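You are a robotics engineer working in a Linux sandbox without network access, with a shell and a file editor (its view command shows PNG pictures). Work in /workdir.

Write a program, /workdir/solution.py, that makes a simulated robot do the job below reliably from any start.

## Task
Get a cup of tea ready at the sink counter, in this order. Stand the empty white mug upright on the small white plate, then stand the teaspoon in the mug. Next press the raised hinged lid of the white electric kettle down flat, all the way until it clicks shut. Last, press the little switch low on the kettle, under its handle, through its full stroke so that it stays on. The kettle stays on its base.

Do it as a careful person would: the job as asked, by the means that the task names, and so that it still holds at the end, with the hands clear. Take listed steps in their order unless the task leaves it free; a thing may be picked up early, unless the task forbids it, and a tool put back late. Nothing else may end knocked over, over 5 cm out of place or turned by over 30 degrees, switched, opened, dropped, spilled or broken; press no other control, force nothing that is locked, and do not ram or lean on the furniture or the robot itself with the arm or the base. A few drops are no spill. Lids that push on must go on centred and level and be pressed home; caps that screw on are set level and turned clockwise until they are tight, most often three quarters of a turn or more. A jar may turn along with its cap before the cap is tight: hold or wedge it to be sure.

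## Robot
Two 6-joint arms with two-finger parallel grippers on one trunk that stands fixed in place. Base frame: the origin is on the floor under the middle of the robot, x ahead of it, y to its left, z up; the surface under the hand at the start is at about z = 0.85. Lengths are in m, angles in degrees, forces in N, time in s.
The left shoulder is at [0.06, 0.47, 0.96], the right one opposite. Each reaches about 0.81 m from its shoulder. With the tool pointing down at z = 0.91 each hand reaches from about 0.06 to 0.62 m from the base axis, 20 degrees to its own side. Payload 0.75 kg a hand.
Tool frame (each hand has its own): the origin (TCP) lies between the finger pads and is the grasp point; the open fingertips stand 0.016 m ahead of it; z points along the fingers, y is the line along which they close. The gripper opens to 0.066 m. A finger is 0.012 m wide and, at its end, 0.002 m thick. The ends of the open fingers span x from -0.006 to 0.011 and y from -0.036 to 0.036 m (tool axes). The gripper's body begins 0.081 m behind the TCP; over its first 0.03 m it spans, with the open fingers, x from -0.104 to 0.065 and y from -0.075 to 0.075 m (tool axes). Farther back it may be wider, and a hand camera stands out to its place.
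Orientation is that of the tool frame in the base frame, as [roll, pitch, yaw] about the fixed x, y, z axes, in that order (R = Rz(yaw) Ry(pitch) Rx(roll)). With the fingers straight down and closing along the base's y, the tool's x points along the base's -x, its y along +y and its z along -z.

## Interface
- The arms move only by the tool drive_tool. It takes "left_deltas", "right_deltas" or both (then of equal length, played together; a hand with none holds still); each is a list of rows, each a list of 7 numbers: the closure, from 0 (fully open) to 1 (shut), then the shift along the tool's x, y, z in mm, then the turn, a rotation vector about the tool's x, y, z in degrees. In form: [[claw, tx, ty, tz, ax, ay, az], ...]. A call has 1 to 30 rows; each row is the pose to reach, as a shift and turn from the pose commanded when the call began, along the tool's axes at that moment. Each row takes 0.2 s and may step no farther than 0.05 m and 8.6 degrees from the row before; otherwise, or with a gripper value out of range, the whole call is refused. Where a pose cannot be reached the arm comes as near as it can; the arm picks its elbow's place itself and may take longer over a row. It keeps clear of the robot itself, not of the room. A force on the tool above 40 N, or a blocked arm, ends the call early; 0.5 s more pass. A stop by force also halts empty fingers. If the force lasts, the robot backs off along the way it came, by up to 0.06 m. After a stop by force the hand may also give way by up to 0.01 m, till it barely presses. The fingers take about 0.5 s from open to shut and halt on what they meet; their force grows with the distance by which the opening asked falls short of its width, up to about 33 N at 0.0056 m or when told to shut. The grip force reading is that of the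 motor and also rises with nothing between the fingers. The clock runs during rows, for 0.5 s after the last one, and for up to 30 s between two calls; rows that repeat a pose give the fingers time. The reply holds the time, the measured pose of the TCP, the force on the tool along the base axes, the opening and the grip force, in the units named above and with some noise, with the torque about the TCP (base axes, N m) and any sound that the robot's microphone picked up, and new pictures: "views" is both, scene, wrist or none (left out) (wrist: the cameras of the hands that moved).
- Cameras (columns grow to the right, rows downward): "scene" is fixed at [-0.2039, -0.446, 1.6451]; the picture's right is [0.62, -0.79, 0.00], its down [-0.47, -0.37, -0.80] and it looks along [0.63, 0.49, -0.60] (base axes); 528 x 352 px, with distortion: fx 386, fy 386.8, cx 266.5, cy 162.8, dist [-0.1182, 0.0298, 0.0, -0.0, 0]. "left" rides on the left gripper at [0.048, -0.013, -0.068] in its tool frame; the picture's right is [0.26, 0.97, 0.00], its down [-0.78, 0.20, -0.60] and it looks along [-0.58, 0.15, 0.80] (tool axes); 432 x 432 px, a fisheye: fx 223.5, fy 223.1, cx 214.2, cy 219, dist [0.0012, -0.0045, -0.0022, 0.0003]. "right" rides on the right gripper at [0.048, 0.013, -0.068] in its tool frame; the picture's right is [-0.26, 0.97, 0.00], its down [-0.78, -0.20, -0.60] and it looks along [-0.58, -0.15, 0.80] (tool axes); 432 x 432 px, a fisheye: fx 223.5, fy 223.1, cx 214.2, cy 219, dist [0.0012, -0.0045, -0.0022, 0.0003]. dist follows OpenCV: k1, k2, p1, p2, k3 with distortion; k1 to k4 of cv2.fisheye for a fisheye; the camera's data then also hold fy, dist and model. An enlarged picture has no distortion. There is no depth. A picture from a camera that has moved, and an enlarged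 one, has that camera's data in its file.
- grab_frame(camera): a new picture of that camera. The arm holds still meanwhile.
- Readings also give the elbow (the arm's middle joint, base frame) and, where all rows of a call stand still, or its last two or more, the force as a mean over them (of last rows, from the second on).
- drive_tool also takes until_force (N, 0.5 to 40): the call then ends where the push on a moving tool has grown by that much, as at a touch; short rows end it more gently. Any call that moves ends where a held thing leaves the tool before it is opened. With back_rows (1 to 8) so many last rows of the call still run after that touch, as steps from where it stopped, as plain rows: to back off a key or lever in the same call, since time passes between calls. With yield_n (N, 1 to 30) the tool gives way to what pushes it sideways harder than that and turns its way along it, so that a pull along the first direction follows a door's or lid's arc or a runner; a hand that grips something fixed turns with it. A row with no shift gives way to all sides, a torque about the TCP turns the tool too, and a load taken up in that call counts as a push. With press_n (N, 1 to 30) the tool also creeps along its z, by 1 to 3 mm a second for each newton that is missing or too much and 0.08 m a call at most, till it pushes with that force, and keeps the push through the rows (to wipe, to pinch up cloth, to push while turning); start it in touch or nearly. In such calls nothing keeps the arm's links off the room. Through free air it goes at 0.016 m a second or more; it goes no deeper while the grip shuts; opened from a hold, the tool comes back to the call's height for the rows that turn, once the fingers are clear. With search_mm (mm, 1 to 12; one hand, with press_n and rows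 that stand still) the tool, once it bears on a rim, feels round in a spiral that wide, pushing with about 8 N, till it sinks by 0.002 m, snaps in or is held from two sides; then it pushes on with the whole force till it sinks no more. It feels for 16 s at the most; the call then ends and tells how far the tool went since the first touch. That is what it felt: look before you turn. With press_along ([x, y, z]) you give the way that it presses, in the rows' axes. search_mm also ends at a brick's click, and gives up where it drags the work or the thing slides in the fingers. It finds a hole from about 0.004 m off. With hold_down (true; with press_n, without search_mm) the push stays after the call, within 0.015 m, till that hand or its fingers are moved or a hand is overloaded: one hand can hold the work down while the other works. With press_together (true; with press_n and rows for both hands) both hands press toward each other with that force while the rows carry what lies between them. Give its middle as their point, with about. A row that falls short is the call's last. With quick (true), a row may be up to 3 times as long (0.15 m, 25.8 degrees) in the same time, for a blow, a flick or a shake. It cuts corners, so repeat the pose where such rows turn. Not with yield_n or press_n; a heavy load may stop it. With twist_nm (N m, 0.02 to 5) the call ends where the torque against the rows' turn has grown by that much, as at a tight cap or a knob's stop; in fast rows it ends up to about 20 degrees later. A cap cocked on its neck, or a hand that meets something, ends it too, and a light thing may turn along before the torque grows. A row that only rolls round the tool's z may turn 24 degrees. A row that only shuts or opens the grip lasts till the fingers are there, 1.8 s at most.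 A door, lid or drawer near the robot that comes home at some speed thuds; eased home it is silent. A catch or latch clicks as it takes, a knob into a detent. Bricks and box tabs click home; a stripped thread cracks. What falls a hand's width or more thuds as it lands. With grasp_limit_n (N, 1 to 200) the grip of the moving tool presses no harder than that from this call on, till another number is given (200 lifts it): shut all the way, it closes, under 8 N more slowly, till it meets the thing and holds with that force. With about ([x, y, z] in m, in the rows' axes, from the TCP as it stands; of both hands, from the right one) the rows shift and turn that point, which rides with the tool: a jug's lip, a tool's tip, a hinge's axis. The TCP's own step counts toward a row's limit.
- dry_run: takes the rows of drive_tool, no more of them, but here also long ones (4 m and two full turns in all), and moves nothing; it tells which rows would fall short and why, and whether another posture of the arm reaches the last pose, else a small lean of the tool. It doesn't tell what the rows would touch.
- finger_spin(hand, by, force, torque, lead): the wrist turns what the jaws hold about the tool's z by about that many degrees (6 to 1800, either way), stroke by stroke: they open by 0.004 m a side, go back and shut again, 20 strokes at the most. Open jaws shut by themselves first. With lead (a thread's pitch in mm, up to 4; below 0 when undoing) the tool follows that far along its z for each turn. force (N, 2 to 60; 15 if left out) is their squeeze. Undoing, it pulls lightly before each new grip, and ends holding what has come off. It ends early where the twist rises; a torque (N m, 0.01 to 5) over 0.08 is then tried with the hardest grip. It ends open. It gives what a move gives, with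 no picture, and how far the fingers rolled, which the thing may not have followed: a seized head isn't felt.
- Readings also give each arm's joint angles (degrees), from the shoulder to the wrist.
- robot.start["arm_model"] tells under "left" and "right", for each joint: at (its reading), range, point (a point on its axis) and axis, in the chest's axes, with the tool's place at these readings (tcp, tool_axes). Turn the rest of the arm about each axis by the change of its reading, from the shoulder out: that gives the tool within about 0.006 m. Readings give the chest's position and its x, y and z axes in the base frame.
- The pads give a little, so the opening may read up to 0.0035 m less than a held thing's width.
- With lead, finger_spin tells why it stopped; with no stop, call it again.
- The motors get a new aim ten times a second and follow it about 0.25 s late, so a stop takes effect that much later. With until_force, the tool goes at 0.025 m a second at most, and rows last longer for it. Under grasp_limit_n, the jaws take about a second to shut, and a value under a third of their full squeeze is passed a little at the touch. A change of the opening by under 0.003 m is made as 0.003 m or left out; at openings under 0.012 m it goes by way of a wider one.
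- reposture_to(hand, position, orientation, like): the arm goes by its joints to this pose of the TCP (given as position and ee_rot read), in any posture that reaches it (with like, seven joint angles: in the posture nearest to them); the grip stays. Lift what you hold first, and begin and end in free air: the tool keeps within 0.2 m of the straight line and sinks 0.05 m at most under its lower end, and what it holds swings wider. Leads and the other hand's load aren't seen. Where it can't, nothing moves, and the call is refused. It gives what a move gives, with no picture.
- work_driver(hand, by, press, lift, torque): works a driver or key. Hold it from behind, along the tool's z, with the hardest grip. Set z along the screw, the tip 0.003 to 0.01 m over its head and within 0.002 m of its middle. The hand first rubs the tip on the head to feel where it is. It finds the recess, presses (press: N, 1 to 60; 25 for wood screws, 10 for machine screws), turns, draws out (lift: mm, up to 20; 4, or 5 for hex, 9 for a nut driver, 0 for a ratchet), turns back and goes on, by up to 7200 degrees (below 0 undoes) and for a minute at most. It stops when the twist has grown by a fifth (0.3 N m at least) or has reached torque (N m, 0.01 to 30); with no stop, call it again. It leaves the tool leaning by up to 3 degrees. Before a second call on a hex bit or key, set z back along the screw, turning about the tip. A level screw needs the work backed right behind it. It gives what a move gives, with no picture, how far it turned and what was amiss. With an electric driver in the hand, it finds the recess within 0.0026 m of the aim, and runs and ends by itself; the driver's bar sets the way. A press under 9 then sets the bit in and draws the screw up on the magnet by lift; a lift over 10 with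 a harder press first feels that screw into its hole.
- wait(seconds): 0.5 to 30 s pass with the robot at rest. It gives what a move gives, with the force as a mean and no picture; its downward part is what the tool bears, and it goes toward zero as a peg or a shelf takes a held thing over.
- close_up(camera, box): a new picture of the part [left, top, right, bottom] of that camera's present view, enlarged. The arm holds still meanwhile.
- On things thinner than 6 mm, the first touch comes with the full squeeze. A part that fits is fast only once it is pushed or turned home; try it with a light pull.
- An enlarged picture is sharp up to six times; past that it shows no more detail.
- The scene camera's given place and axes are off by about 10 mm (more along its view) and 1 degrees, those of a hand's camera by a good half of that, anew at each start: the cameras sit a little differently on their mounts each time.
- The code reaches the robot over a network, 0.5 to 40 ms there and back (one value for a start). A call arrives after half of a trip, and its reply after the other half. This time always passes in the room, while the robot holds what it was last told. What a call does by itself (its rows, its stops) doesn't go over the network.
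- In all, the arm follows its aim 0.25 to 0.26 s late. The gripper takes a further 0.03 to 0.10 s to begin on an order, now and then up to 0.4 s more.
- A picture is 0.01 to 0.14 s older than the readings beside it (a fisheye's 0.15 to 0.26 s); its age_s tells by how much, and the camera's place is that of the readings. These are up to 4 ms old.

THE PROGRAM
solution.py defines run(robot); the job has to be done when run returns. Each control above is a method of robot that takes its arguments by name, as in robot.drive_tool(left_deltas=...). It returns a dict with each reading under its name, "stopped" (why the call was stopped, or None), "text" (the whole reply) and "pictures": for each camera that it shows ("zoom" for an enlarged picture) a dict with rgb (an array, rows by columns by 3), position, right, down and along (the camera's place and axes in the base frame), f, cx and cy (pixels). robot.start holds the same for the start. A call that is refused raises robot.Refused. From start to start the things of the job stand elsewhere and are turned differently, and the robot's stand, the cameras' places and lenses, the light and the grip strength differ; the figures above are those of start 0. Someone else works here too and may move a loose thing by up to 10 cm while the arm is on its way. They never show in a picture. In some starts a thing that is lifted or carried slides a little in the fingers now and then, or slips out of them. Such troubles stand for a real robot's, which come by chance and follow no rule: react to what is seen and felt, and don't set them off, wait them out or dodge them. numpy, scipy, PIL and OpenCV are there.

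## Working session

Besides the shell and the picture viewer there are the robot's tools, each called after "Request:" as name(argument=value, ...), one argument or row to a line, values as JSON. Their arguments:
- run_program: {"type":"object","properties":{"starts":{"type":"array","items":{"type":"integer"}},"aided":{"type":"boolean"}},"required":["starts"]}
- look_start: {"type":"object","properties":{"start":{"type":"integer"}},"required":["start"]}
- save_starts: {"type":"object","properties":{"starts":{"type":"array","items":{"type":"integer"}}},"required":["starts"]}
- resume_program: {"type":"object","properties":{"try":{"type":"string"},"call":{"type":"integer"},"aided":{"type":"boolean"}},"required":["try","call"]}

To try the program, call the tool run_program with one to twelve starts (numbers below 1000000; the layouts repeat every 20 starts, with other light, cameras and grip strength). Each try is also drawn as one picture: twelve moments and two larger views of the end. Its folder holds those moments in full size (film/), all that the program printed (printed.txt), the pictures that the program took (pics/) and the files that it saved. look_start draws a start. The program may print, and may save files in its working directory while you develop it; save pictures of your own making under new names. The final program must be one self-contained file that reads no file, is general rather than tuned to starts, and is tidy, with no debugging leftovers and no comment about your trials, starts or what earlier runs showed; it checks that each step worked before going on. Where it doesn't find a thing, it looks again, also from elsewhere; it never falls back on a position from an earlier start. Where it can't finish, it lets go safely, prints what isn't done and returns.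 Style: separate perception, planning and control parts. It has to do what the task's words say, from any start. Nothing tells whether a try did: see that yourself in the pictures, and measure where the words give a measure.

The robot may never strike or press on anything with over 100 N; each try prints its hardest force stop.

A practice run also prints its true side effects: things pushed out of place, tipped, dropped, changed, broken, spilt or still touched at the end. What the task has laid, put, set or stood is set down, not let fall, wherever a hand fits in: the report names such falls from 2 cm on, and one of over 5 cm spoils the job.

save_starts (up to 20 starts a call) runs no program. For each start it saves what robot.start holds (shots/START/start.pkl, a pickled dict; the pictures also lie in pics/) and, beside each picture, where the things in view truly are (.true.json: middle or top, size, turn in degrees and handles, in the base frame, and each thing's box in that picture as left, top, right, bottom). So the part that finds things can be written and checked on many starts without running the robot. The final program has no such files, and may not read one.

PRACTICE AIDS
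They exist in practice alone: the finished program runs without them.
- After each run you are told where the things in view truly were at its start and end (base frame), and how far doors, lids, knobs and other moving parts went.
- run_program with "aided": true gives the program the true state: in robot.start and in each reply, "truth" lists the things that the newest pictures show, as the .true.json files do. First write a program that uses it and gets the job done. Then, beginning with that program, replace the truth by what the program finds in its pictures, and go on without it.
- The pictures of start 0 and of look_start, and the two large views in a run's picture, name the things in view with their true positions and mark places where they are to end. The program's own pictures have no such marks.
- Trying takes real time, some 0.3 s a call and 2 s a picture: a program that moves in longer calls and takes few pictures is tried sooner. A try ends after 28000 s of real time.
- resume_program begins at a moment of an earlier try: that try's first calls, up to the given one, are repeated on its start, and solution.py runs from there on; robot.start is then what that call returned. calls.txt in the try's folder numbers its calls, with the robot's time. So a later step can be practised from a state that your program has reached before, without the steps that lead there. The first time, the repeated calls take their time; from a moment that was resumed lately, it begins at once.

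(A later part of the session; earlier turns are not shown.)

Request:
run_program(
  starts=[916,950,938,34,908,928],
)

```text
start 916: the program ran to its end; ended at 274 s after 156 calls; force stops 0; side effects: none; picture: runs/017_start916/film.png
truly, at the start (base frame, m): white mug middle [0.42, 0.252, 0.889], turned -23.0 degrees; small enamel plate middle [0.357, -0.027, 0.859], turned -116.0 degrees; teaspoon middle [0.411, -0.251, 0.853], turned 12.0 degrees; kettle lid middle [0.593, -0.075, 1.119], turned to 82.0 degrees (shut 0.0, open 82.0); water jug middle [0.416, -0.55, 0.925], turned 0.0 degrees; coffee bean jar lid middle [0.26, -0.71, 0.964], turned -90.0 degrees; sponge middle [0.281, -0.329, 0.87]; sink tap middle [0.603, 0.51, 1.053], turned to 0.0 degrees (shut 0.0, open 120.0); immersion heater middle [0.448, -0.43, 0.867], turned 180.0 degrees; coffee bean jar middle [0.26, -0.71, 0.909], turned -90.0 degrees; sink blind winder middle [0.652, -0.376, 1.344], turned to 0.0 degrees (shut 0.0, open 1440.0); immersion heater plug middle [0.688, -0.5, 1.0], turned -90.0 degrees; ground coffee jar lid middle [0.25, -0.82, 0.934], turned -90.0 degrees; immersion heater switch middle [0.67, -0.61, 0.993], turned to -0.0 degrees (shut 0.0, open 55.0); kettle base plug middle [0.688, -0.31, 1.0], turned -90.0 degrees; ground coffee jar middle [0.25, -0.82, 0.894], turned -90.0 degrees
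truly, at the end (base frame, m): white mug middle [0.372, -0.042, 0.894], turned -50.0 degrees; small enamel plate middle [0.357, -0.027, 0.859], turned -116.0 degrees; teaspoon middle [0.357, -0.01, 0.914], turned -88.0 degrees; grounds mug top [0.36, -0.028, 0.861], turned -50.0 degrees; kettle lid middle [0.593, -0.075, 1.119], turned to 82.0 degrees (shut 0.0, open 82.0); kettle switch middle [0.602, -0.127, 0.889], turned to 0.0 degrees (shut 0.0, open 14.0); water jug middle [0.416, -0.55, 0.925], turned 0.0 degrees; coffee bean jar lid middle [0.26, -0.71, 0.964], turned -90.0 degrees; sink tap middle [0.603, 0.51, 1.053], turned to 0.0 degrees (shut 0.0, open 120.0); sponge middle [0.281, -0.329, 0.87]; immersion heater middle [0.448, -0.43, 0.867], turned 180.0 degrees; coffee bean jar middle [0.26, -0.71, 0.909], turned -90.0 degrees; sink blind winder middle [0.652, -0.376, 1.344], turned to 0.0 degrees (shut 0.0, open 1440.0); immersion heater plug middle [0.688, -0.5, 1.0], turned -90.0 degrees; ground coffee jar lid middle [0.25, -0.82, 0.934], turned -90.0 degrees; immersion heater switch middle [0.67, -0.61, 0.993], turned to -0.0 degrees (shut 0.0, open 55.0)
truly, parts that move: kettle lid turns from 0 (shut) to 82 (open) degrees: 82 at the start, 82 to 82 on the way, 82 at the end; sink tap turns from 0 (shut) to 120 (open) degrees: 0 at the start, 0 to 0 on the way, 0 at the end; sink blind winder turns from 0 (shut) to 1440 (open) degrees: 0 at the start, 0 to 0 on the way, 0 at the end; immersion heater switch turns from 0 (shut) to 55 (open) degrees: -0 at the start, -0 to -0 on the way, -0 at the end; kettle switch turns from 0 (shut) to 14 (open) degrees: 0 at the start, 0 to 0 on the way, 0 at the end
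Not done, because the spoon was not found: standing the spoon in the mug; shutting the kettle's lid; switching the kettle on; making sure of mug and spoon

start 950: the program ran to its end; ended at 267 s after 176 calls; force stops 0; side effects: saucer was pushed out of place; picture: runs/017_start950/film.png
truly, at the start (base frame, m): white mug middle [0.529, 0.204, 0.889], turned 22.0 degrees; small enamel plate middle [0.354, -0.145, 0.859], turned -115.0 degrees; teaspoon middle [0.493, -0.265, 0.853], turned -158.0 degrees; grounds mug top [0.512, 0.197, 0.856], turned 22.0 degrees; kettle lid middle [0.593, -0.125, 1.119], turned to 82.0 degrees (shut 0.0, open 82.0); kettle switch middle [0.602, -0.177, 0.889], turned to 0.0 degrees (shut 0.0, open 14.0); water jug middle [0.416, -0.6, 0.925], turned 0.0 degrees; sponge middle [0.281, -0.379, 0.87]; sink tap middle [0.603, 0.46, 1.053], turned to 0.0 degrees (shut 0.0, open 120.0); immersion heater middle [0.448, -0.48, 0.867], turned 180.0 degrees; coffee bean jar lid middle [0.26, -0.76, 0.964], turned -90.0 degrees; coffee bean jar middle [0.26, -0.76, 0.909], turned -90.0 degrees; sink blind winder middle [0.652, -0.426, 1.344], turned to 0.0 degrees (shut 0.0, open 1440.0); immersion heater plug middle [0.688, -0.55, 1.0], turned -90.0 degrees; kettle base plug middle [0.688, -0.36, 1.0], turned -90.0 degrees; immersion heater switch middle [0.67, -0.66, 0.993], turned to -0.0 degrees (shut 0.0, open 55.0)
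truly, at the end (base frame, m): white mug middle [0.379, 0.006, 0.901], turned -22.0 degrees; small enamel plate middle [0.359, -0.042, 0.859], turned -117.0 degrees; teaspoon middle [0.493, -0.265, 0.853], turned -158.0 degrees; grounds mug top [0.362, 0.026, 0.874], turned -22.0 degrees; kettle lid middle [0.593, -0.125, 1.119], turned to 82.0 degrees (shut 0.0, open 82.0); kettle switch middle [0.602, -0.177, 0.889], turned to 0.0 degrees (shut 0.0, open 14.0); water jug middle [0.416, -0.6, 0.925], turned 0.0 degrees; sponge middle [0.281, -0.379, 0.87]; sink tap middle [0.603, 0.46, 1.053], turned to 0.0 degrees (shut 0.0, open 120.0); immersion heater middle [0.448, -0.48, 0.867], turned 180.0 degrees; coffee bean jar lid middle [0.26, -0.76, 0.964], turned -90.0 degrees; sink blind winder middle [0.652, -0.426, 1.344], turned to 0.0 degrees (shut 0.0, open 1440.0); coffee bean jar middle [0.26, -0.76, 0.909], turned -90.0 degrees; immersion heater plug middle [0.688, -0.55, 1.0], turned -90.0 degrees; kettle base plug middle [0.688, -0.36, 1.0], turned -90.0 degrees; immersion heater switch middle [0.67, -0.66, 0.993], turned to -0.0 degrees (shut 0.0, open 55.0)
truly, parts that move: kettle lid turns from 0 (shut) to 82 (open) degrees: 82 at the start, 82 to 82 on the way, 82 at the end; kettle switch turns from 0 (shut) to 14 (open) degrees: 0 at the start, 0 to 0 on the way, 0 at the end; sink tap turns from 0 (shut) to 120 (open) degrees: 0 at the start, 0 to 0 on the way, 0 at the end; sink blind winder turns from 0 (shut) to 1440 (open) degrees: 0 at the start, 0 to 0 on the way, 0 at the end; immersion heater switch turns from 0 (shut) to 55 (open) degrees: -0 at the start, -0 to -0 on the way, -0 at the end
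Beginning this step again, because the plate is not where it was.
Not done, because the mug was not found: standing the mug on the plate; standing the spoon in the mug; shutting the kettle's lid; switching the kettle on; making sure of mug and spoon

start 938: the program ran to its end; ended at 317 s after 211 calls; force stops 0; side effects: none; picture: runs/017_start938/film.png
truly, at the start (base frame, m): white mug middle [0.446, 0.224, 0.889], turned 44.0 degrees; small enamel plate middle [0.356, 0.02, 0.859], turned 5.0 degrees; teaspoon middle [0.44, -0.311, 0.853], turned -97.0 degrees; grounds mug top [0.433, 0.211, 0.856], turned 44.0 degrees; kettle lid middle [0.593, -0.125, 1.119], turned to 82.0 degrees (shut 0.0, open 82.0); kettle switch middle [0.602, -0.177, 0.889], turned to 0.0 degrees (shut 0.0, open 14.0); water jug middle [0.416, -0.6, 0.925], turned 0.0 degrees; sponge middle [0.281, -0.379, 0.87]; sink tap middle [0.603, 0.46, 1.053], turned to 0.0 degrees (shut 0.0, open 120.0); immersion heater middle [0.448, -0.48, 0.867], turned 180.0 degrees; coffee bean jar lid middle [0.26, -0.76, 0.964], turned -90.0 degrees; coffee bean jar middle [0.26, -0.76, 0.909], turned -90.0 degrees; sink blind winder middle [0.652, -0.426, 1.344], turned to 0.0 degrees (shut 0.0, open 1440.0); immersion heater plug middle [0.688, -0.55, 1.0], turned -90.0 degrees; kettle base plug middle [0.688, -0.36, 1.0], turned -90.0 degrees; immersion heater switch middle [0.67, -0.66, 0.993], turned to -0.0 degrees (shut 0.0, open 55.0)
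truly, at the end (base frame, m): white mug middle [0.374, 0.027, 0.894], turned 26.0 degrees; small enamel plate middle [0.356, 0.019, 0.859], turned 5.0 degrees; teaspoon middle [0.357, 0.035, 0.913], turned -83.0 degrees; grounds mug top [0.357, 0.019, 0.861], turned 26.0 degrees; kettle lid middle [0.584, -0.078, 1.065], turned to -0.0 degrees (shut 0.0, open 82.0); kettle switch middle [0.601, -0.174, 0.879], turned to 14.0 degrees (shut 0.0, open 14.0); water jug middle [0.416, -0.6, 0.925], turned 0.0 degrees; sponge middle [0.281, -0.379, 0.87]; immersion heater middle [0.448, -0.48, 0.867], turned 180.0 degrees; sink tap middle [0.603, 0.46, 1.053], turned to 0.0 degrees (shut 0.0, open 120.0); coffee bean jar lid middle [0.26, -0.76, 0.964], turned -90.0 degrees; coffee bean jar middle [0.26, -0.76, 0.909], turned -90.0 degrees; sink blind winder middle [0.652, -0.426, 1.344], turned to 0.0 degrees (shut 0.0, open 1440.0); immersion heater plug middle [0.688, -0.55, 1.0], turned -90.0 degrees; kettle base plug middle [0.688, -0.36, 1.0], turned -90.0 degrees; immersion heater switch middle [0.67, -0.66, 0.993], turned to -0.0 degrees (shut 0.0, open 55.0)
truly, parts that move: kettle lid turns from 0 (shut) to 82 (open) degrees: 82 at the start, -0 to 82 on the way, -0 at the end; kettle switch turns from 0 (shut) to 14 (open) degrees: 0 at the start, 0 to 14 on the way, 14 at the end; sink tap turns from 0 (shut) to 120 (open) degrees: 0 at the start, 0 to 0 on the way, 0 at the end; sink blind winder turns from 0 (shut) to 1440 (open) degrees: 0 at the start, 0 to 0 on the way, 0 at the end; immersion heater switch turns from 0 (shut) to 55 (open) degrees: -0 at the start, -0 to -0 on the way, -0 at the end
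Beginning this step again, because the mug is not where it was.
Done: mug on the plate, spoon in the mug, lid shut, kettle on.

start 34: the program ran to its end; ended at 300 s after 202 calls; force stops 0; side effects: none; picture: runs/017_start34/film.png
truly, at the start (base frame, m): white mug middle [0.483, 0.272, 0.889], turned -14.0 degrees; small enamel plate middle [0.348, -0.089, 0.862], turned 160.0 degrees; teaspoon middle [0.442, -0.297, 0.853], turned 46.0 degrees; grounds mug top [0.465, 0.276, 0.856], turned -14.0 degrees; kettle lid middle [0.593, -0.075, 1.119], turned to 82.0 degrees (shut 0.0, open 82.0); kettle switch middle [0.602, -0.127, 0.889], turned to 0.0 degrees (shut 0.0, open 14.0); water jug middle [0.416, -0.55, 0.925], turned 0.0 degrees; coffee bean jar lid middle [0.26, -0.71, 0.964], turned -90.0 degrees; sponge middle [0.281, -0.329, 0.87]; sink tap middle [0.603, 0.51, 1.053], turned to 0.0 degrees (shut 0.0, open 120.0); immersion heater middle [0.448, -0.43, 0.867], turned 180.0 degrees; coffee bean jar middle [0.26, -0.71, 0.909], turned -90.0 degrees; sink blind winder middle [0.652, -0.376, 1.344], turned to 0.0 degrees (shut 0.0, open 1440.0); immersion heater plug middle [0.688, -0.5, 1.0], turned -90.0 degrees; ground coffee jar lid middle [0.25, -0.82, 0.934], turned -90.0 degrees; immersion heater switch middle [0.67, -0.61, 0.993], turned to -0.0 degrees (shut 0.0, open 55.0)
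truly, at the end (base frame, m): white mug middle [0.364, -0.102, 0.896], turned -50.0 degrees; small enamel plate middle [0.348, -0.089, 0.862], turned 160.0 degrees; teaspoon middle [0.375, -0.083, 0.918], turned -167.0 degrees; grounds mug top [0.35, -0.088, 0.864], turned -50.0 degrees; kettle lid middle [0.586, -0.028, 1.066], turned to -0.0 degrees (shut 0.0, open 82.0); kettle switch middle [0.605, -0.125, 0.88], turned to 14.0 degrees (shut 0.0, open 14.0); water jug middle [0.416, -0.55, 0.925], turned 0.0 degrees; coffee bean jar lid middle [0.26, -0.71, 0.964], turned -90.0 degrees; sink tap middle [0.603, 0.51, 1.053], turned to 0.0 degrees (shut 0.0, open 120.0); sponge middle [0.281, -0.329, 0.87]; immersion heater middle [0.448, -0.43, 0.867], turned 180.0 degrees; coffee bean jar middle [0.26, -0.71, 0.909], turned -90.0 degrees; sink blind winder middle [0.652, -0.376, 1.344], turned to 0.0 degrees (shut 0.0, open 1440.0); immersion heater plug middle [0.688, -0.5, 1.0], turned -90.0 degrees; ground coffee jar lid middle [0.25, -0.82, 0.934], turned -90.0 degrees; immersion heater switch middle [0.67, -0.61, 0.993], turned to -0.0 degrees (shut 0.0, open 55.0)
truly, parts that move: kettle lid turns from 0 (shut) to 82 (open) degrees: 82 at the start, -0 to 82 on the way, -0 at the end; kettle switch turns from 0 (shut) to 14 (open) degrees: 0 at the start, 0 to 14 on the way, 14 at the end; sink tap turns from 0 (shut) to 120 (open) degrees: 0 at the start, 0 to 0 on the way, 0 at the end; sink blind winder turns from 0 (shut) to 1440 (open) degrees: 0 at the start, 0 to 0 on the way, 0 at the end; immersion heater switch turns from 0 (shut) to 55 (open) degrees: -0 at the start, -0 to -0 on the way, -0 at the end
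Done: mug on the plate, spoon in the mug, lid shut, kettle on.

start 908: the program ran to its end; ended at 299 s after 205 calls; force stops 0; side effects: none; picture: runs/017_start908/film.png
truly, at the start (base frame, m): white mug middle [0.546, 0.112, 0.889], turned -163.0 degrees; small enamel plate middle [0.357, -0.065, 0.859], turned -45.0 degrees; teaspoon middle [0.476, -0.234, 0.853], turned -32.0 degrees; kettle lid middle [0.593, -0.125, 1.119], turned to 82.0 degrees (shut 0.0, open 82.0); kettle switch middle [0.602, -0.177, 0.889], turned to 0.0 degrees (shut 0.0, open 14.0); water jug middle [0.416, -0.6, 0.925], turned 0.0 degrees; sponge middle [0.281, -0.379, 0.87]; sink tap middle [0.603, 0.46, 1.053], turned to 0.0 degrees (shut 0.0, open 120.0); immersion heater middle [0.448, -0.48, 0.867], turned 180.0 degrees; coffee bean jar lid middle [0.26, -0.76, 0.964], turned -90.0 degrees; coffee bean jar middle [0.26, -0.76, 0.909], turned -90.0 degrees; sink blind winder middle [0.652, -0.426, 1.344], turned to 0.0 degrees (shut 0.0, open 1440.0); immersion heater plug middle [0.688, -0.55, 1.0], turned -90.0 degrees; kettle base plug middle [0.688, -0.36, 1.0], turned -90.0 degrees; immersion heater switch middle [0.67, -0.66, 0.993], turned to -0.0 degrees (shut 0.0, open 55.0)
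truly, at the end (base frame, m): white mug middle [0.34, -0.061, 0.894], turned 171.0 degrees; small enamel plate middle [0.357, -0.065, 0.859], turned -45.0 degrees; teaspoon middle [0.357, -0.043, 0.917], turned -86.0 degrees; grounds mug top [0.359, -0.064, 0.861], turned 171.0 degrees; kettle lid middle [0.586, -0.079, 1.065], turned to -0.0 degrees (shut 0.0, open 82.0); kettle switch middle [0.601, -0.176, 0.879], turned to 14.0 degrees (shut 0.0, open 14.0); water jug middle [0.416, -0.6, 0.925], turned 0.0 degrees; sponge middle [0.281, -0.379, 0.87]; sink tap middle [0.603, 0.46, 1.053], turned to 0.0 degrees (shut 0.0, open 120.0); immersion heater middle [0.448, -0.48, 0.867], turned 180.0 degrees; coffee bean jar lid middle [0.26, -0.76, 0.964], turned -90.0 degrees; coffee bean jar middle [0.26, -0.76, 0.909], turned -90.0 degrees; sink blind winder middle [0.652, -0.426, 1.344], turned to 0.0 degrees (shut 0.0, open 1440.0); immersion heater plug middle [0.688, -0.55, 1.0], turned -90.0 degrees; kettle base plug middle [0.688, -0.36, 1.0], turned -90.0 degrees; immersion heater switch middle [0.67, -0.66, 0.993], turned to -0.0 degrees (shut 0.0, open 55.0)
truly, parts that move: kettle lid turns from 0 (shut) to 82 (open) degrees: 82 at the start, -0 to 82 on the way, -0 at the end; kettle switch turns from 0 (shut) to 14 (open) degrees: 0 at the start, 0 to 14 on the way, 14 at the end; sink tap turns from 0 (shut) to 120 (open) degrees: 0 at the start, 0 to 0 on the way, 0 at the end; sink blind winder turns from 0 (shut) to 1440 (open) degrees: 0 at the start, 0 to 0 on the way, 0 at the end; immersion heater switch turns from 0 (shut) to 55 (open) degrees: -0 at the start, -0 to -0 on the way, -0 at the end
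Done: mug on the plate, spoon in the mug, lid shut, kettle on.

start 928: the program ran to its end; ended at 303 s after 169 calls; force stops 0; side effects: none; picture: runs/017_start928/film.png
truly, at the start (base frame, m): white mug middle [0.546, 0.112, 0.889], turned -163.0 degrees; small enamel plate middle [0.357, -0.065, 0.859], turned -45.0 degrees; teaspoon middle [0.476, -0.234, 0.853], turned -32.0 degrees; grounds mug top [0.564, 0.117, 0.856], turned -163.0 degrees; kettle lid middle [0.593, -0.125, 1.119], turned to 82.0 degrees (shut 0.0, open 82.0); kettle switch middle [0.602, -0.177, 0.889], turned to 0.0 degrees (shut 0.0, open 14.0); water jug middle [0.416, -0.6, 0.925], turned 0.0 degrees; sponge middle [0.281, -0.379, 0.87]; sink tap middle [0.603, 0.46, 1.053], turned to 0.0 degrees (shut 0.0, open 120.0); immersion heater middle [0.448, -0.48, 0.867], turned 180.0 degrees; coffee bean jar lid middle [0.26, -0.76, 0.964], turned -90.0 degrees; coffee bean jar middle [0.26, -0.76, 0.909], turned -90.0 degrees; sink blind winder middle [0.652, -0.426, 1.344], turned to 0.0 degrees (shut 0.0, open 1440.0); immersion heater plug middle [0.688, -0.55, 1.0], turned -90.0 degrees; kettle base plug middle [0.688, -0.36, 1.0], turned -90.0 degrees; immersion heater switch middle [0.67, -0.66, 0.993], turned to -0.0 degrees (shut 0.0, open 55.0)
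truly, at the end (base frame, m): white mug middle [0.338, -0.061, 0.894], turned 165.0 degrees; small enamel plate middle [0.357, -0.065, 0.859], turned -45.0 degrees; teaspoon middle [0.388, -0.173, 0.87], turned -67.0 degrees; grounds mug top [0.356, -0.065, 0.861], turned 165.0 degrees; kettle lid middle [0.593, -0.125, 1.119], turned to 82.0 degrees (shut 0.0, open 82.0); kettle switch middle [0.602, -0.177, 0.889], turned to 0.0 degrees (shut 0.0, open 14.0); water jug middle [0.416, -0.6, 0.925], turned 0.0 degrees; sponge middle [0.281, -0.379, 0.87]; sink tap middle [0.603, 0.46, 1.053], turned to 0.0 degrees (shut 0.0, open 120.0); immersion heater middle [0.448, -0.48, 0.867], turned 180.0 degrees; coffee bean jar lid middle [0.26, -0.76, 0.964], turned -90.0 degrees; coffee bean jar middle [0.26, -0.76, 0.909], turned -90.0 degrees; sink blind winder middle [0.652, -0.426, 1.344], turned to 0.0 degrees (shut 0.0, open 1440.0); immersion heater plug middle [0.688, -0.55, 1.0], turned -90.0 degrees; kettle base plug middle [0.688, -0.36, 1.0], turned -90.0 degrees; immersion heater switch middle [0.67, -0.66, 0.993], turned to -0.0 degrees (shut 0.0, open 55.0)
truly, parts that move: kettle lid turns from 0 (shut) to 82 (open) degrees: 82 at the start, 82 to 82 on the way, 82 at the end; kettle switch turns from 0 (shut) to 14 (open) degrees: 0 at the start, 0 to 0 on the way, 0 at the end; sink tap turns from 0 (shut) to 120 (open) degrees: 0 at the start, 0 to 0 on the way, 0 at the end; sink blind winder turns from 0 (shut) to 1440 (open) degrees: 0 at the start, 0 to 0 on the way, 0 at the end; immersion heater switch turns from 0 (shut) to 55 (open) degrees: -0 at the start, -0 to -0 on the way, -0 at the end
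Beginning this step again, because the mug is not where it was.
Beginning this step again, because the right arm met something, or lost what it held.
Not done, because the spoon was not found: standing the spoon in the mug; shutting the kettle's lid; switching the kettle on; making sure of mug and spoon
```

```bash
cd /workdir && wc -l src/*.py && ls runs | tail -12 && cat src/q_job.py
```

```text
   99 src/a_head.py
  280 src/b_view.py
  109 src/c_map.py
   95 src/d_fingers.py
  132 src/e_things.py
  140 src/f_kettle.py
  140 src/g_spoon.py
   42 src/k_scene.py
   60 src/m_kin.py
  132 src/n_room.py
  235 src/o_plans.py
  219 src/p_arm.py
  430 src/q_job.py
 2113 total
013_start33
013_start34
013_start36
013_start37
013_start38
013_start9
017_start34
017_start908
017_start916
017_start928
017_start938
017_start950
# ======================================================================================
# The job
# ======================================================================================

ATTEMPTS = 4
LOOKOUTS = {"left": [(0.34, 0.22, -35), (0.30, 0.05, -55)],
            "right": [(0.34, -0.35, 25), (0.30, -0.12, 50)]}
LOOKOUT_Z = 1.05
COUNTER_GRID = Grid((0.27, -0.54), (0.66, 0.40), 0.00125)
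KETTLE_GRID = Grid((0.33, -0.45), (0.65, 0.35), 0.015)


def lookout_poses(side):
    return [Pose(np.array([x, y, LOOKOUT_Z]), tilted(heading, 0)) for x, y, heading in LOOKOUTS[side]]


class Job:
    def __init__(self, robot):
        self.scene = SceneCamera(robot)
        self.arms = {side: Arm(robot, side) for side in SHOULDER}
        self.first_views = {side: View.of(robot.start["pictures"][side]) for side in SHOULDER}
        self.room = room_blocks(None)
        self.counter = self.tiles = self.kettle = self.plate = self.mug = self.spoon = None
        self.lid = LID_OPEN

    # ---- getting about

    def blocks(self, touching=None, without=None):
        """What the arms have to keep clear of."""
        blocks = list(self.room)
        if self.kettle is not None and without != "kettle":
            blocks += kettle_blocks(self.kettle, self.lid, touching == "kettle")
        if self.plate is not None:
            blocks.append(plate_block(self.plate))
        if self.mug is not None and without != "mug":
            blocks += mug_blocks(self.mug, touching == "mug")
        if self.spoon is not None and without != "spoon":
            blocks += spoon_blocks(self.spoon)
        return blocks

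    def go_home(self, arm):
        if arm.is_parked:
            arm.unpark()
        elif not arm.is_home:
            arm.travel(HOME, self.blocks())

    def clear_the_view(self):
        """Takes both arms from between the fixed camera and the counter."""
        for arm in self.arms.values():
            if not arm.is_parked:
                self.go_home(arm)
                if self.scene.view.pose.p[1] * OUTWARD[arm.side] > 0:
                    arm.park()

    def take_arm(self, side):
        """Gives this arm, ready to go, with the other one out of its way."""
        for arm in self.arms.values():
            if arm.is_parked == (arm.side == side):
                self.go_home(arm)
        return self.arms[side]

    # ---- finding things

    def look_out(self, side):
        """This hand's views of the counter, one after the other."""
        arm = self.take_arm(side)
        for pose in lookout_poses(side):
            arm.travel_to(pose, self.blocks())
            yield arm.picture() if self.counter is None else arm.sight(self.counter)
        self.go_home(arm)

    def calibrate_hand(self, side):
        """Finds how the hand's camera sits, and gives its views of the counter."""
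        arm = self.arms[side]
        views = [self.first_views[side], *self.look_out(side)]
        arm.mount = calibrate_mount(views, arm.opening, arm.given_mount) or arm.given_mount
        return [view.at(view.pose @ arm.given_mount.inverse() @ arm.mount) for view in views]

    def survey(self):
        """Maps the counter and finds the kettle on it."""
        right, left = self.calibrate_hand("right"), self.calibrate_hand("left")
        self.clear_the_view()
        self.counter = self.scene.map_counter(self.scene.tiles(), right + left[1:])
        sighting = self.counter.locate(right[0])
        self.room = room_blocks(None if sighting is None else find_jug_flank(sighting.view))
        self.locate_kettle()
        self.find_crockery(self.counter.tiles)
        self.spoon = self.lying_spoon_in(self.tiles)

    def search(self, name, finder, views, sides=("right", "left")):
        """What finder finds in these views, or else in the hands' views from their lookouts."""
        hands = ([view] for side in sides for view in self.look_out(side))
        for some in chain([views], hands):
            found = finder(some)
            if found is not None:
                return found
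        raise Trouble(f"the {name} was not found")

    def locate_kettle(self):
        """Finds the kettle with the fixed camera, or else with both hands."""
        self.clear_the_view()
        place = search_kettle([self.scene.picture()], KETTLE_GRID)
        kettle = find_kettle([self.scene.close_up(box_around(place, 0.12, 0.30))], place)
        if kettle is None:
            views = [view for side in SHOULDER for view in self.look_out(side)]
            kettle = find_kettle(views, search_kettle(views, KETTLE_GRID))
        if kettle is None:
            raise Trouble("the kettle was not found")
        self.kettle = kettle

    def mug_in(self, views):
        """The mug, standing on the plate or on the counter."""
        mug = find_mug(views, Grid.around(self.plate, 0.05), self.plate[2] + PLATE_FLOOR)
        return mug or find_mug(views, COUNTER_GRID)

    def lying_spoon_in(self, views):
        spoon = None
        if self.spoon is not None and not self.spoon_is_in_mug():
            spoon = refind_spoon(views, self.spoon)
        return spoon or find_spoon(views, COUNTER_GRID)

    def note_mug(self, mug):
        """Takes in a new sighting; a handle that does not show is as before if the mug is."""
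        if mug.handle is None and self.mug and level_distance(mug.foot, self.mug.foot) < 0.015:
            mug = replace(mug, handle=self.mug.handle)
        self.mug = mug

    def find_crockery(self, tiles=None):
        """Finds the plate and the mug in these close-ups, or in new ones."""
        self.clear_the_view()
        self.tiles = tiles or self.scene.tiles()
        self.plate = self.search("plate", lambda views: find_rim(
            views, PLATE_RIM, COUNTER_GRID, least=0.6), self.tiles)
        self.note_mug(self.search("mug", self.mug_in, self.tiles, ("left", "right")))

    def mug_is_on_plate(self):
        return level_distance(self.mug.foot, self.plate) < 0.016

    def follow_mug(self, arm, reach):
        """Looks with the hand for the mug near where it is taken to be."""
        view = arm.sight(self.counter)
        mug = find_mug([view], Grid.around(self.mug.foot, reach + 0.05), self.mug.foot[2],
                       0.7 if reach > 0.02 else 0.5)
        if mug is None or level_distance(mug.foot, self.mug.foot) > reach:
            raise Trouble("the mug is not where it was")
        self.note_mug(mug if reach > 0.02 else Mug(mug.foot, self.mug.handle))

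    # ---- the mug

    def stand_mug_on_plate(self):
        for _ in range(ATTEMPTS + 2):
            if not self.mug_is_on_plate():
                self.attempt(self.move_mug)
                self.find_crockery()
        if not self.mug_is_on_plate():
            raise Trouble("the mug did not come to stand on the plate")

    def hover_over_mug(self):
        """Plans the mug's move and brings the hand over it, anew if it stands otherwise."""
        for _ in range(4):
            move = plan_mug_onto_plate(self.mug, self.plate, self.blocks(without="mug"))
            if move is None:
                raise Trouble("the mug is out of reach")
            arm, planned = self.take_arm(move.side), self.mug
            arm.open_to(FULL_OPENING)
            arm.travel_to(holding(move.grip, self.mug.rim + 0.10 * UP, move.pick_heading),
                          self.blocks())
            self.follow_mug(arm, 0.12)
            if (level_distance(self.mug.foot, planned.foot) < 0.012
                    and pinch_is_free(move.grip, move.pick_heading, self.mug)):
                return arm, move
        raise Trouble("the mug does not stay in its place")

    def move_mug(self):
        arm, move = self.hover_over_mug()
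        arm.open_to(PINCH_OPENING)
        for height, reach in ((0.045, 0.02), (0.026, 0.012), (0.0, 0.008)):
            arm.settle(holding(move.grip, self.mug.rim + height * UP, move.pick_heading))
            self.follow_mug(arm, reach)
        arm.settle(holding(move.grip, self.mug.rim, move.pick_heading), 0.002)
        arm.grasp()
        held = arm.pose.inverse() @ Pose(self.mug.rim, np.eye(3))
        lift = (COUNTER_Z + CARRY_HEIGHT + MUG_RIM.height) * UP
        start = self.mug.foot * [1, 1, 0] + lift
        arm.settle(holding(move.grip, start, move.pick_heading), 0.003, 0.006)
        held, _ = self.mug_in_hand(arm, held)
        _, path = plan_carry(move.side, move.grip, (start, move.pick_heading),
                             (move.target * [1, 1, 0] + lift, move.place_heading),
                             self.blocks(without="mug"))
        arm.glide(path)
        self.set_mug_down(arm, move, held)

    def mug_in_hand(self, arm, held):
        """The pose of the held mug's rim in the tool, and the view that shows it."""
        view = arm.sight(self.counter)
        rim = refind_rim(view, MUG_RIM, arm.pose @ held)
        if rim is None:
            raise Trouble("the mug is not in the hand")
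        return arm.pose.inverse() @ rim, view

    def set_mug_down(self, arm, move, held):
        target, axes = move.target, holding(move.grip, move.target, move.place_heading).R
        for height in (0.014, 0.005):
            held, view = self.mug_in_hand(arm, held)
            self.check_plate(view)
            arm.settle(upright_over(axes, held, target + height * UP))
        if not arm.press_down(0.016, 0.004):
            raise Trouble("the mug did not meet anything")
        swing = move.place_heading - move.pick_heading
        self.mug = Mug(target, None if self.mug.handle is None else self.mug.handle + swing)
        arm.open_to(0.012)
        arm.open_to(0.030)
        arm.glide([arm.pose.shifted(0.06 * UP)], 0.008)

    def check_plate(self, hand_view):
        """Makes sure that what shows of the plate's rim is where it was."""
        rim = Pose(self.plate + PLATE_RIM.height * UP, np.eye(3))
        for view in (hand_view, self.scene.close_up(box_around(self.plate, 0.09, 0.02))):
            middle, share = fit_standing_rim(view, PLATE_RIM, rim)
            if share > 0.3 and level_distance(middle, self.plate) < 0.006:
                return
        raise Trouble("the plate is not where it was")

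    # ---- the spoon

    def stand_spoon_in_mug(self):
        for attempts_left in range(ATTEMPTS + 1, -1, -1):
            self.stand_mug_on_plate()
            self.spoon = self.search("spoon", lambda views: find_standing_spoon(views, self.mug)
                                     or self.lying_spoon_in(views), self.tiles)
            if self.spoon_is_in_mug():
                return
            if attempts_left:
                self.attempt(self.move_spoon)
                self.find_crockery()
        raise Trouble("the spoon did not come to stand in the mug")

    def spoon_is_in_mug(self):
        return self.spoon is not None and self.spoon.p[2] > COUNTER_Z + 0.04

    def move_spoon(self):
        self.put_spoon_in(*self.pick_spoon())

    def plan_spoon(self):
        """The best pinch from which the spoon can go on into the mug."""
        blocks = self.blocks("mug", "spoon")
        for pick in plan_spoon_picks(self.spoon, self.blocks(without="spoon"))[:30]:
            if plan_spoon_axes(pick.side, spoon_in_hand(pick.pose), self.mug, blocks, 0.0):
                return pick
        raise Trouble("the spoon is out of reach")

    def hover_over_spoon(self):
        """Brings the hand over the spoon, anew if it lies otherwise; gives the pinch's pose."""
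        for _ in range(4):
            pick, planned = self.plan_spoon(), self.spoon
            arm = self.take_arm(pick.side)
            arm.open_to(FULL_OPENING)
            arm.travel_to(pick.pose.shifted(0.07 * UP), self.blocks())
            seen = self.lying_spoon_in([arm.sight(self.counter)])
            if seen is None:
                raise Trouble("the spoon is not where it was")
            self.spoon = seen
            if is_near(seen, planned, 0.008, 5):
                return arm, seen @ planned.inverse() @ pick.pose
        raise Trouble("the spoon does not stay in its place")

    def pick_spoon(self):
        """Takes the spoon by its handle; gives the arm and the spoon's pose in its tool."""
        arm, pick = self.hover_over_spoon()
        arm.settle(pick.shifted(0.035 * UP))
        if refind_spoon([arm.sight(self.counter)], self.spoon) is None:
            raise Trouble("the spoon is not where it was")
        arm.open_to(PINCH_OPENING)
        arm.settle(pick.shifted(0.010 * UP))
        arm.sight(self.counter)
        arm.settle(pick.shifted(0.005 * UP))
        for _ in range(3):
            arm.press_down(arm.pose.p[2] - pick.p[2] + 0.001, 0.0025, step=0.002)
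            if arm.pose.p[2] - pick.p[2] < 0.0022:
                break
        if arm.pose.p[2] - pick.p[2] > 0.0045:
            raise Trouble("the fingers do not get down to the counter")
        arm.grasp()
        self.check_grip(arm)
        held = spoon_in_hand(arm.pose)
        arm.load = spoon_balls(held)
        arm.glide([pick.shifted(0.04 * UP)], 0.006)
        return arm, held

    def check_grip(self, arm):
        if not arm.is_holding:
            raise Trouble("the spoon is not in the hand")

    def put_spoon_in(self, arm, held):
        blocks = self.blocks(without="spoon")
        way = plan_spoon_axes(arm.side, held, self.mug, self.blocks("mug", "spoon"), arm.joints[5])
        if way is None:
            raise Trouble("the mug is out of the spoon's reach")
        _, axes = way
        lookout = spoon_lookout(axes, self.mug)
        arm.roll_if_clear(joints_for(arm.side, lookout)[5], blocks)
        arm.travel_to(lookout, blocks)
        self.check_grip(arm)
        self.follow_mug(arm, 0.015)
        over, inside, floor = spoon_path(axes, held, self.mug)
        arm.travel_to(over.shifted(0.025 * UP), self.blocks(without="spoon"))
        arm.settle(over, 0.002)
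        self.check_grip(arm)
        arm.glide([inside, floor.shifted(0.012 * UP)], 0.008)
        arm.settle(floor.shifted(0.007 * UP), 0.002, 0.008)
        arm.press_down(0.008, 0.002, step=0.002)
        arm.open_to(0.03)
        arm.glide([arm.pose.shifted(-0.07 * axes[:, 2] + 0.02 * UP)], 0.008)

    # ---- the kettle

    def face_kettle(self, push):
        """Looks at the kettle with the hand that will push it, and shuts the fingers."""
        arm = self.take_arm(push.side)
        arm.open_to(FULL_OPENING)
        heading = heading_of(-self.kettle.R[:, 0]) + push.flank * 62
        place = self.kettle.apply([0.07, 0, 0.225]) - 0.20 * level(heading)
        arm.travel_to(Pose(place, tilted(heading, 15)), self.blocks())
        view = arm.sight(self.counter)
        kettle = refine_kettle([view], self.kettle)
        if kettle is None:
            self.locate_kettle()
            raise Trouble("the kettle is not where it was")
        self.kettle = kettle
        return arm, view

    def shut_lid(self):
        for arm in self.arms.values():
            arm.sounds.clear()
        if not any(self.attempt(self.press_lid) for _ in range(ATTEMPTS)):
            raise Trouble("the kettle's lid did not click shut")

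    def press_lid(self):
        """Tips the lid over and presses it home; tells whether it is shut."""
        push = plan_lid_push(self.kettle, self.blocks(without="kettle")
                             + kettle_blocks(self.kettle, 0, True))
        if push is None:
            raise Trouble("the kettle's lid is out of reach")
        arm, _ = self.face_kettle(push)
        arm.open_to(0)
        arm.travel_to(lid_push_pose(push, self.kettle, LID_OPEN, 0.045), self.blocks())
        arm.glide([lid_push_pose(push, self.kettle, angle) for angle in range(88, 7, -10)], 0.006)
        self.lid = 0.0
        arm.settle(lid_push_pose(push, self.kettle, 8), 0.003)
        arm.press_down(0.03, 0.034, arm.heard_click)
        arm.glide([lid_push_pose(push, self.kettle, 0, 0.045)], 0.008)
        _, view = self.face_kettle(push)
        self.lid = lid_angle(view, self.kettle)
        return self.lid < (15 if arm.heard_click() else 3)

    def switch_on(self):
        if not any(self.attempt(self.press_switch) for _ in range(ATTEMPTS)):
            raise Trouble("the kettle's switch did not stay on")

    def press_switch(self):
        """Presses the switch down; tells whether its lamp stays lit."""
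        push = plan_switch_push(self.kettle, self.blocks("kettle"))
        if push is None:
            raise Trouble("the kettle's switch is out of reach")
        arm = self.take_arm(push.side)
        arm.open_to(FULL_OPENING)
        arm.travel_to(switch_push_pose(push, self.kettle, 0.006, 0.10), self.blocks())
        arm.sight(self.counter)
        arm.open_to(0)
        arm.settle(switch_push_pose(push, self.kettle, 0.006, 0.035))
        arm.sight(self.counter)
        arm.settle(switch_push_pose(push, self.kettle, 0.006, 0.020))
        arm.settle(switch_push_pose(push, self.kettle, 0.006), 0.002, 0.005)
        arm.sounds.clear()
        arm.press_down(0.026, 0.030, arm.heard_click)
        arm.glide([switch_push_pose(push, self.kettle, 0.002, 0.005),
                   switch_push_pose(push, self.kettle, 0.004, 0.08)], 0.008)
        _, view = self.face_kettle(push)
        return lamp_is_lit(view, self.kettle)

    # ---- trouble, and the end

    def attempt(self, move):
        """Gives what the move gives, or None after letting go because of trouble in it."""
        try:
            return move()
        except Trouble as trouble:
            print(f"Beginning this step again, because {trouble}.")
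            self.let_go()
            return None

    def let_go(self):
        """Puts back what a hand still holds, and draws the hands away from things."""
        for arm in self.arms.values():
            if arm.is_holding:
                arm.put_back()
            if not (arm.is_home or arm.is_parked):
                with suppress(Trouble):
                    arm.back_off(0.07)

    def check_crockery(self):
        """Looks whether mug and spoon still stand as they should, and sets them right if not."""
        self.find_crockery()
        self.stand_spoon_in_mug()

    def withdraw(self):
        with suppress(Trouble):
            self.let_go()
        for arm in self.arms.values():
            with suppress(Trouble):
                self.go_home(arm)


def run(robot):
    job = Job(robot)
    steps = [("finding the things", job.survey),
             ("standing the mug on the plate", job.stand_mug_on_plate),
             ("standing the spoon in the mug", job.stand_spoon_in_mug),
             ("shutting the kettle's lid", job.shut_lid),
             ("switching the kettle on", job.switch_on),
             ("making sure of mug and spoon", job.check_crockery)]
    for index, (_, step) in enumerate(steps):
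        try:
            step()
        except (Trouble, robot.Refused) as trouble:
            print(f"Not done, because {trouble}: " + "; ".join(name for name, _ in steps[index:]))
            break
    else:
        print("Done: mug on the plate, spoon in the mug, lid shut, kettle on.")
    job.withdraw()
```

```bash
cd /workdir && cat src/g_spoon.py src/k_scene.py
```

```text
# ======================================================================================
# Perception: the spoon. Its frame lies under its middle, with x towards the bowl.
# ======================================================================================

SPOON_LENGTH = 0.125
SPOON_HANDLE = ([-0.0625, 0.026], [0.0064, 0.0026])
SPOON_HEIGHTS = ([-0.0625, 0.026, 0.035], [0.002, 0.004, 0.0055])
SPOON_OVAL = (0.0445, 0.018, 0.0122)
SPOON_STRIP = Grid((-0.086, -0.0225), (0.076, 0.023), 0.00125)


def slope_products(image):
    """The products xx, yy and xy of an image's slopes, as means over its colours."""
    dx, dy = np.gradient(np.atleast_3d(image), axis=(0, 1))
    return [np.einsum("ijk,ijk->ij", a, b) / a.shape[2] for a, b in ((dx, dx), (dy, dy), (dx, dy))]


def swirl(image, average):
    """How steeply an image is shaded in the direction in which it is least so."""
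    xx, yy, xy = (average(part) for part in slope_products(image))
    return np.sqrt(np.maximum((xx + yy) / 2 - np.hypot((xx - yy) / 2, xy), 0))


def steel_shading(colours):
    """The brightness without dark specks, and the tint: both vary widely on curved steel."""
    disc = cv2.getStructuringElement(cv2.MORPH_ELLIPSE, (5, 5))
    return (5 * cv2.morphologyEx(colours.mean(axis=2), cv2.MORPH_CLOSE, disc),
            15 * (colours[..., 0] - colours[..., 2]))


def find_gleams(views, grid, count):
    """The places that shine most like a spoon's bowl, the likeliest first."""
    colours, shown = rectify(views, grid.points(COUNTER_Z + 0.005))
    shown = cv2.erode(shown.astype(np.uint8), np.ones((9, 9)))
    gleam = np.prod([swirl(blur(image, 1.5), lambda part: blur(shown * part, 5.0))
                     for image in steel_shading(blur(np.log(colours + 15), 0.6))], axis=0)
    peaks = np.argwhere((gleam == cv2.dilate(gleam, np.ones((17, 17)))) & (gleam > 0.015))
    return grid.place(peaks[np.argsort(-gleam[tuple(peaks.T)])[:count]])


def spoon_zones():
    """Weights over SPOON_STRIP for the parts of a spoon and of its surroundings."""
    x, y, _ = np.moveaxis(SPOON_STRIP.points(), -1, 0)
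    middle, long, short = SPOON_OVAL
    beside = np.abs(y) - np.interp(x, *SPOON_HANDLE)
    along = (x > -0.061) & (x < 0.024)
    oval = np.hypot((x - middle) / long, y / short)
    margin = along & (np.abs(beside - 0.007) < 0.0045)
    flanks = along * np.exp(-(beside / 0.001)**2)
    zones = {"handle": along & (beside < -0.001), "left": margin & (y > 0), "right": margin & (y < 0),
             "left_edge": flanks * (y > 0), "right_edge": flanks * (y < 0),
             "past": (x < -0.066) & (beside < 0.002),
             "bowl": oval < 0.8, "brim": np.exp(-((oval - 1) / 0.08)**2)}
    zones = {name: zone / zone.sum() for name, zone in zones.items()}
    twice = 2 * np.arctan2(y / short**2, (x - middle) / long**2)
    zones.update(brim_cos=zones["brim"] * np.cos(twice), brim_sin=zones["brim"] * np.sin(twice))
    return {name: np.float32(zone) for name, zone in zones.items()}


SPOON_ZONES = spoon_zones()


def match_spoon(views, guess, reach, with_bowl=True):
    """(score, pose) of the best match of a spoon, slid by up to reach from the guess.

    A handle scores by its two straight edges and its smoothness, a bowl by its oval edge
    and its shine. Each gives about 1 when it shows clearly."""
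    points = Grid(np.subtract(SPOON_STRIP.low, reach), np.add(SPOON_STRIP.high, reach),
                  SPOON_STRIP.cell).points()
    points[..., 2] = np.interp(points[..., 0], *SPOON_HEIGHTS)
    colours, shown = rectify(views, guess.apply(points))
    shown = cv2.erode(shown.astype(np.uint8), np.ones((5, 5)))
    colours = blur(np.log(colours + 15), 0.6)

    def mean(image, zone):
        return cv2.matchTemplate(np.float32(shown * image), SPOON_ZONES[zone], cv2.TM_CCORR)

    xx, yy, xy = slope_products(colours)
    lengthwise, slanting = (part / (xx + yy + 0.025**2) for part in (yy - xx, 2 * xy))
    inside, left, right = (mean(np.minimum(np.sqrt(xx), 0.06), zone) + 0.003
                           for zone in ("handle", "left", "right"))
    left_edge, right_edge, past = (mean(lengthwise, zone) for zone in ("left_edge", "right_edge", "past"))
    score = np.minimum(left_edge, right_edge) - 0.5 * np.maximum(past, 0)
    if with_bowl:
        score += 0.5 * np.maximum(1 - inside / np.minimum(left, right), 0)
        score += mean(slanting, "brim_sin") - mean(lengthwise, "brim_cos")
        for image in steel_shading(colours):
            score += np.minimum(swirl(blur(image, 1.0), lambda part: mean(part, "bowl")), 0.4)
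    best = np.unravel_index(score.argmax(), score.shape)
    slide = np.r_[SPOON_STRIP.cell * np.array(best) - reach, 0]
    return float(score[best]), guess.shifted(guess.R @ slide)


def best_match(views, guesses, reach, with_bowl=True):
    views = [view for view in views if view.shows(view.project(guesses[0].p), -100)] or views
    return max((match_spoon(views, guess, reach, with_bowl) for guess in guesses),
               key=lambda match: match[0])


def refind_spoon(views, guess):
    """The pose of a spoon that lies on the counter close to the guess, or None."""
    score, spoon = best_match(views, [guess.slid(0, 0, swing) for swing in range(-6, 7)], 0.0075)
    return spoon if score > 1.4 else None


def find_spoon(views, grid):
    """The pose of the spoon that lies on the counter with its bowl on the grid, or None."""
    matches = []
    for place in find_gleams(views, grid, 10):
        _, rough = best_match(views, [Pose(place - SPOON_OVAL[0] * level(heading), turn(heading * UP))
                                      for heading in range(0, 360, 4)], 0.015)
        matches.append(best_match(views, [rough.slid(0, 0, swing) for swing in range(-3, 4)], 0.0025))
        if matches[-1][0] > 1.8:
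            break
    score, spoon = max(matches, key=lambda match: match[0], default=(0.0, None))
    return spoon if score > 1.6 else None


def find_standing_spoon(views, mug):
    """The pose of a spoon that stands in the mug and leans on its rim, or None."""
    guesses = []
    for heading, slope in product(range(0, 360, 3), (50, 56, 62, 68)):
        axes = turn(heading * UP) @ turn([0, slope, 0])
        rest = mug.rim - (MUG_RADIUS - 0.002) * level(heading)
        inside = (MUG_HEIGHT - MUG_FLOOR) / np.sin(np.radians(slope))
        if angle_between(axes[:, 2], views[0].pose.p - rest) < 62:
            guesses.append(Pose(rest + (inside - SPOON_LENGTH / 2) * axes[:, 0], axes))
    score, spoon = best_match(views, guesses, 0.00375, with_bowl=False) if guesses else (0.0, None)
    return spoon if score > 0.35 else None


def find_jug_flank(view):
    """The y up to which the blue jug reaches in a view from its left, or None."""
    red, _, blue = np.moveaxis(blur(view.rgb, 1.5), 2, 0)
    pixels = np.argwhere(blue > 1.35 * red + 12)[:, ::-1]
    x, y, _ = view.on_level(pixels).T
    y = y[(x > 0.25) & (x < 0.65) & (y > -0.9) & (y < -0.4)]
    return float(np.percentile(y, 99.5)) if len(y) > 300 else None


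# ======================================================================================
# Perception: the fixed camera
# ======================================================================================


def box_around(place, reach, height=0.0):
    return np.array([place + [x, y, z] for x in (-reach, reach) for y in (-reach, reach)
                     for z in (0.0, height)])


class SceneCamera:
    def __init__(self, robot):
        self.robot = robot
        self.view = View.of(robot.start["pictures"]["scene"])
        self.given_pose = self.view.pose

    def picture(self):
        return View.of(self.robot.grab_frame(camera="scene")["pictures"]["scene"]).at(self.view.pose)

    def close_up(self, points):
        """An enlarged view that holds these points."""
        pixels = self.view.project(points)
        low = np.clip(pixels.min(axis=0), 0, self.view.size - 20)
        high = np.clip(pixels.max(axis=0), low + 20, self.view.size)
        reply = self.robot.close_up(camera="scene", box=[int(v) for v in (*low, *high)])
        return View.of(reply["pictures"]["zoom"]).at(self.view.pose)

    def tiles(self):
        """Close-ups that cover the counter between them."""
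        return [self.close_up(box_around(MAP_MIDDLE + [0, y, 0], 0.16)) for y in (-0.27, 0, 0.25)]

    def map_counter(self, tiles, hand_views):
        """Puts this camera's pose right by the hands' views and gives the map of the tiles."""
        for _ in range(2):
            counter = CounterMap([tile.at(self.view.pose) for tile in tiles])
            pairs = [(counter.locate(view), view.pose) for view in hand_views]
            pairs = [pair for pair in pairs if pair[0] is not None]
            if pairs:
                self.view = self.view.at(level_scene(self.view.pose, self.given_pose, *zip(*pairs)))
        return CounterMap([tile.at(self.view.pose) for tile in tiles])
```

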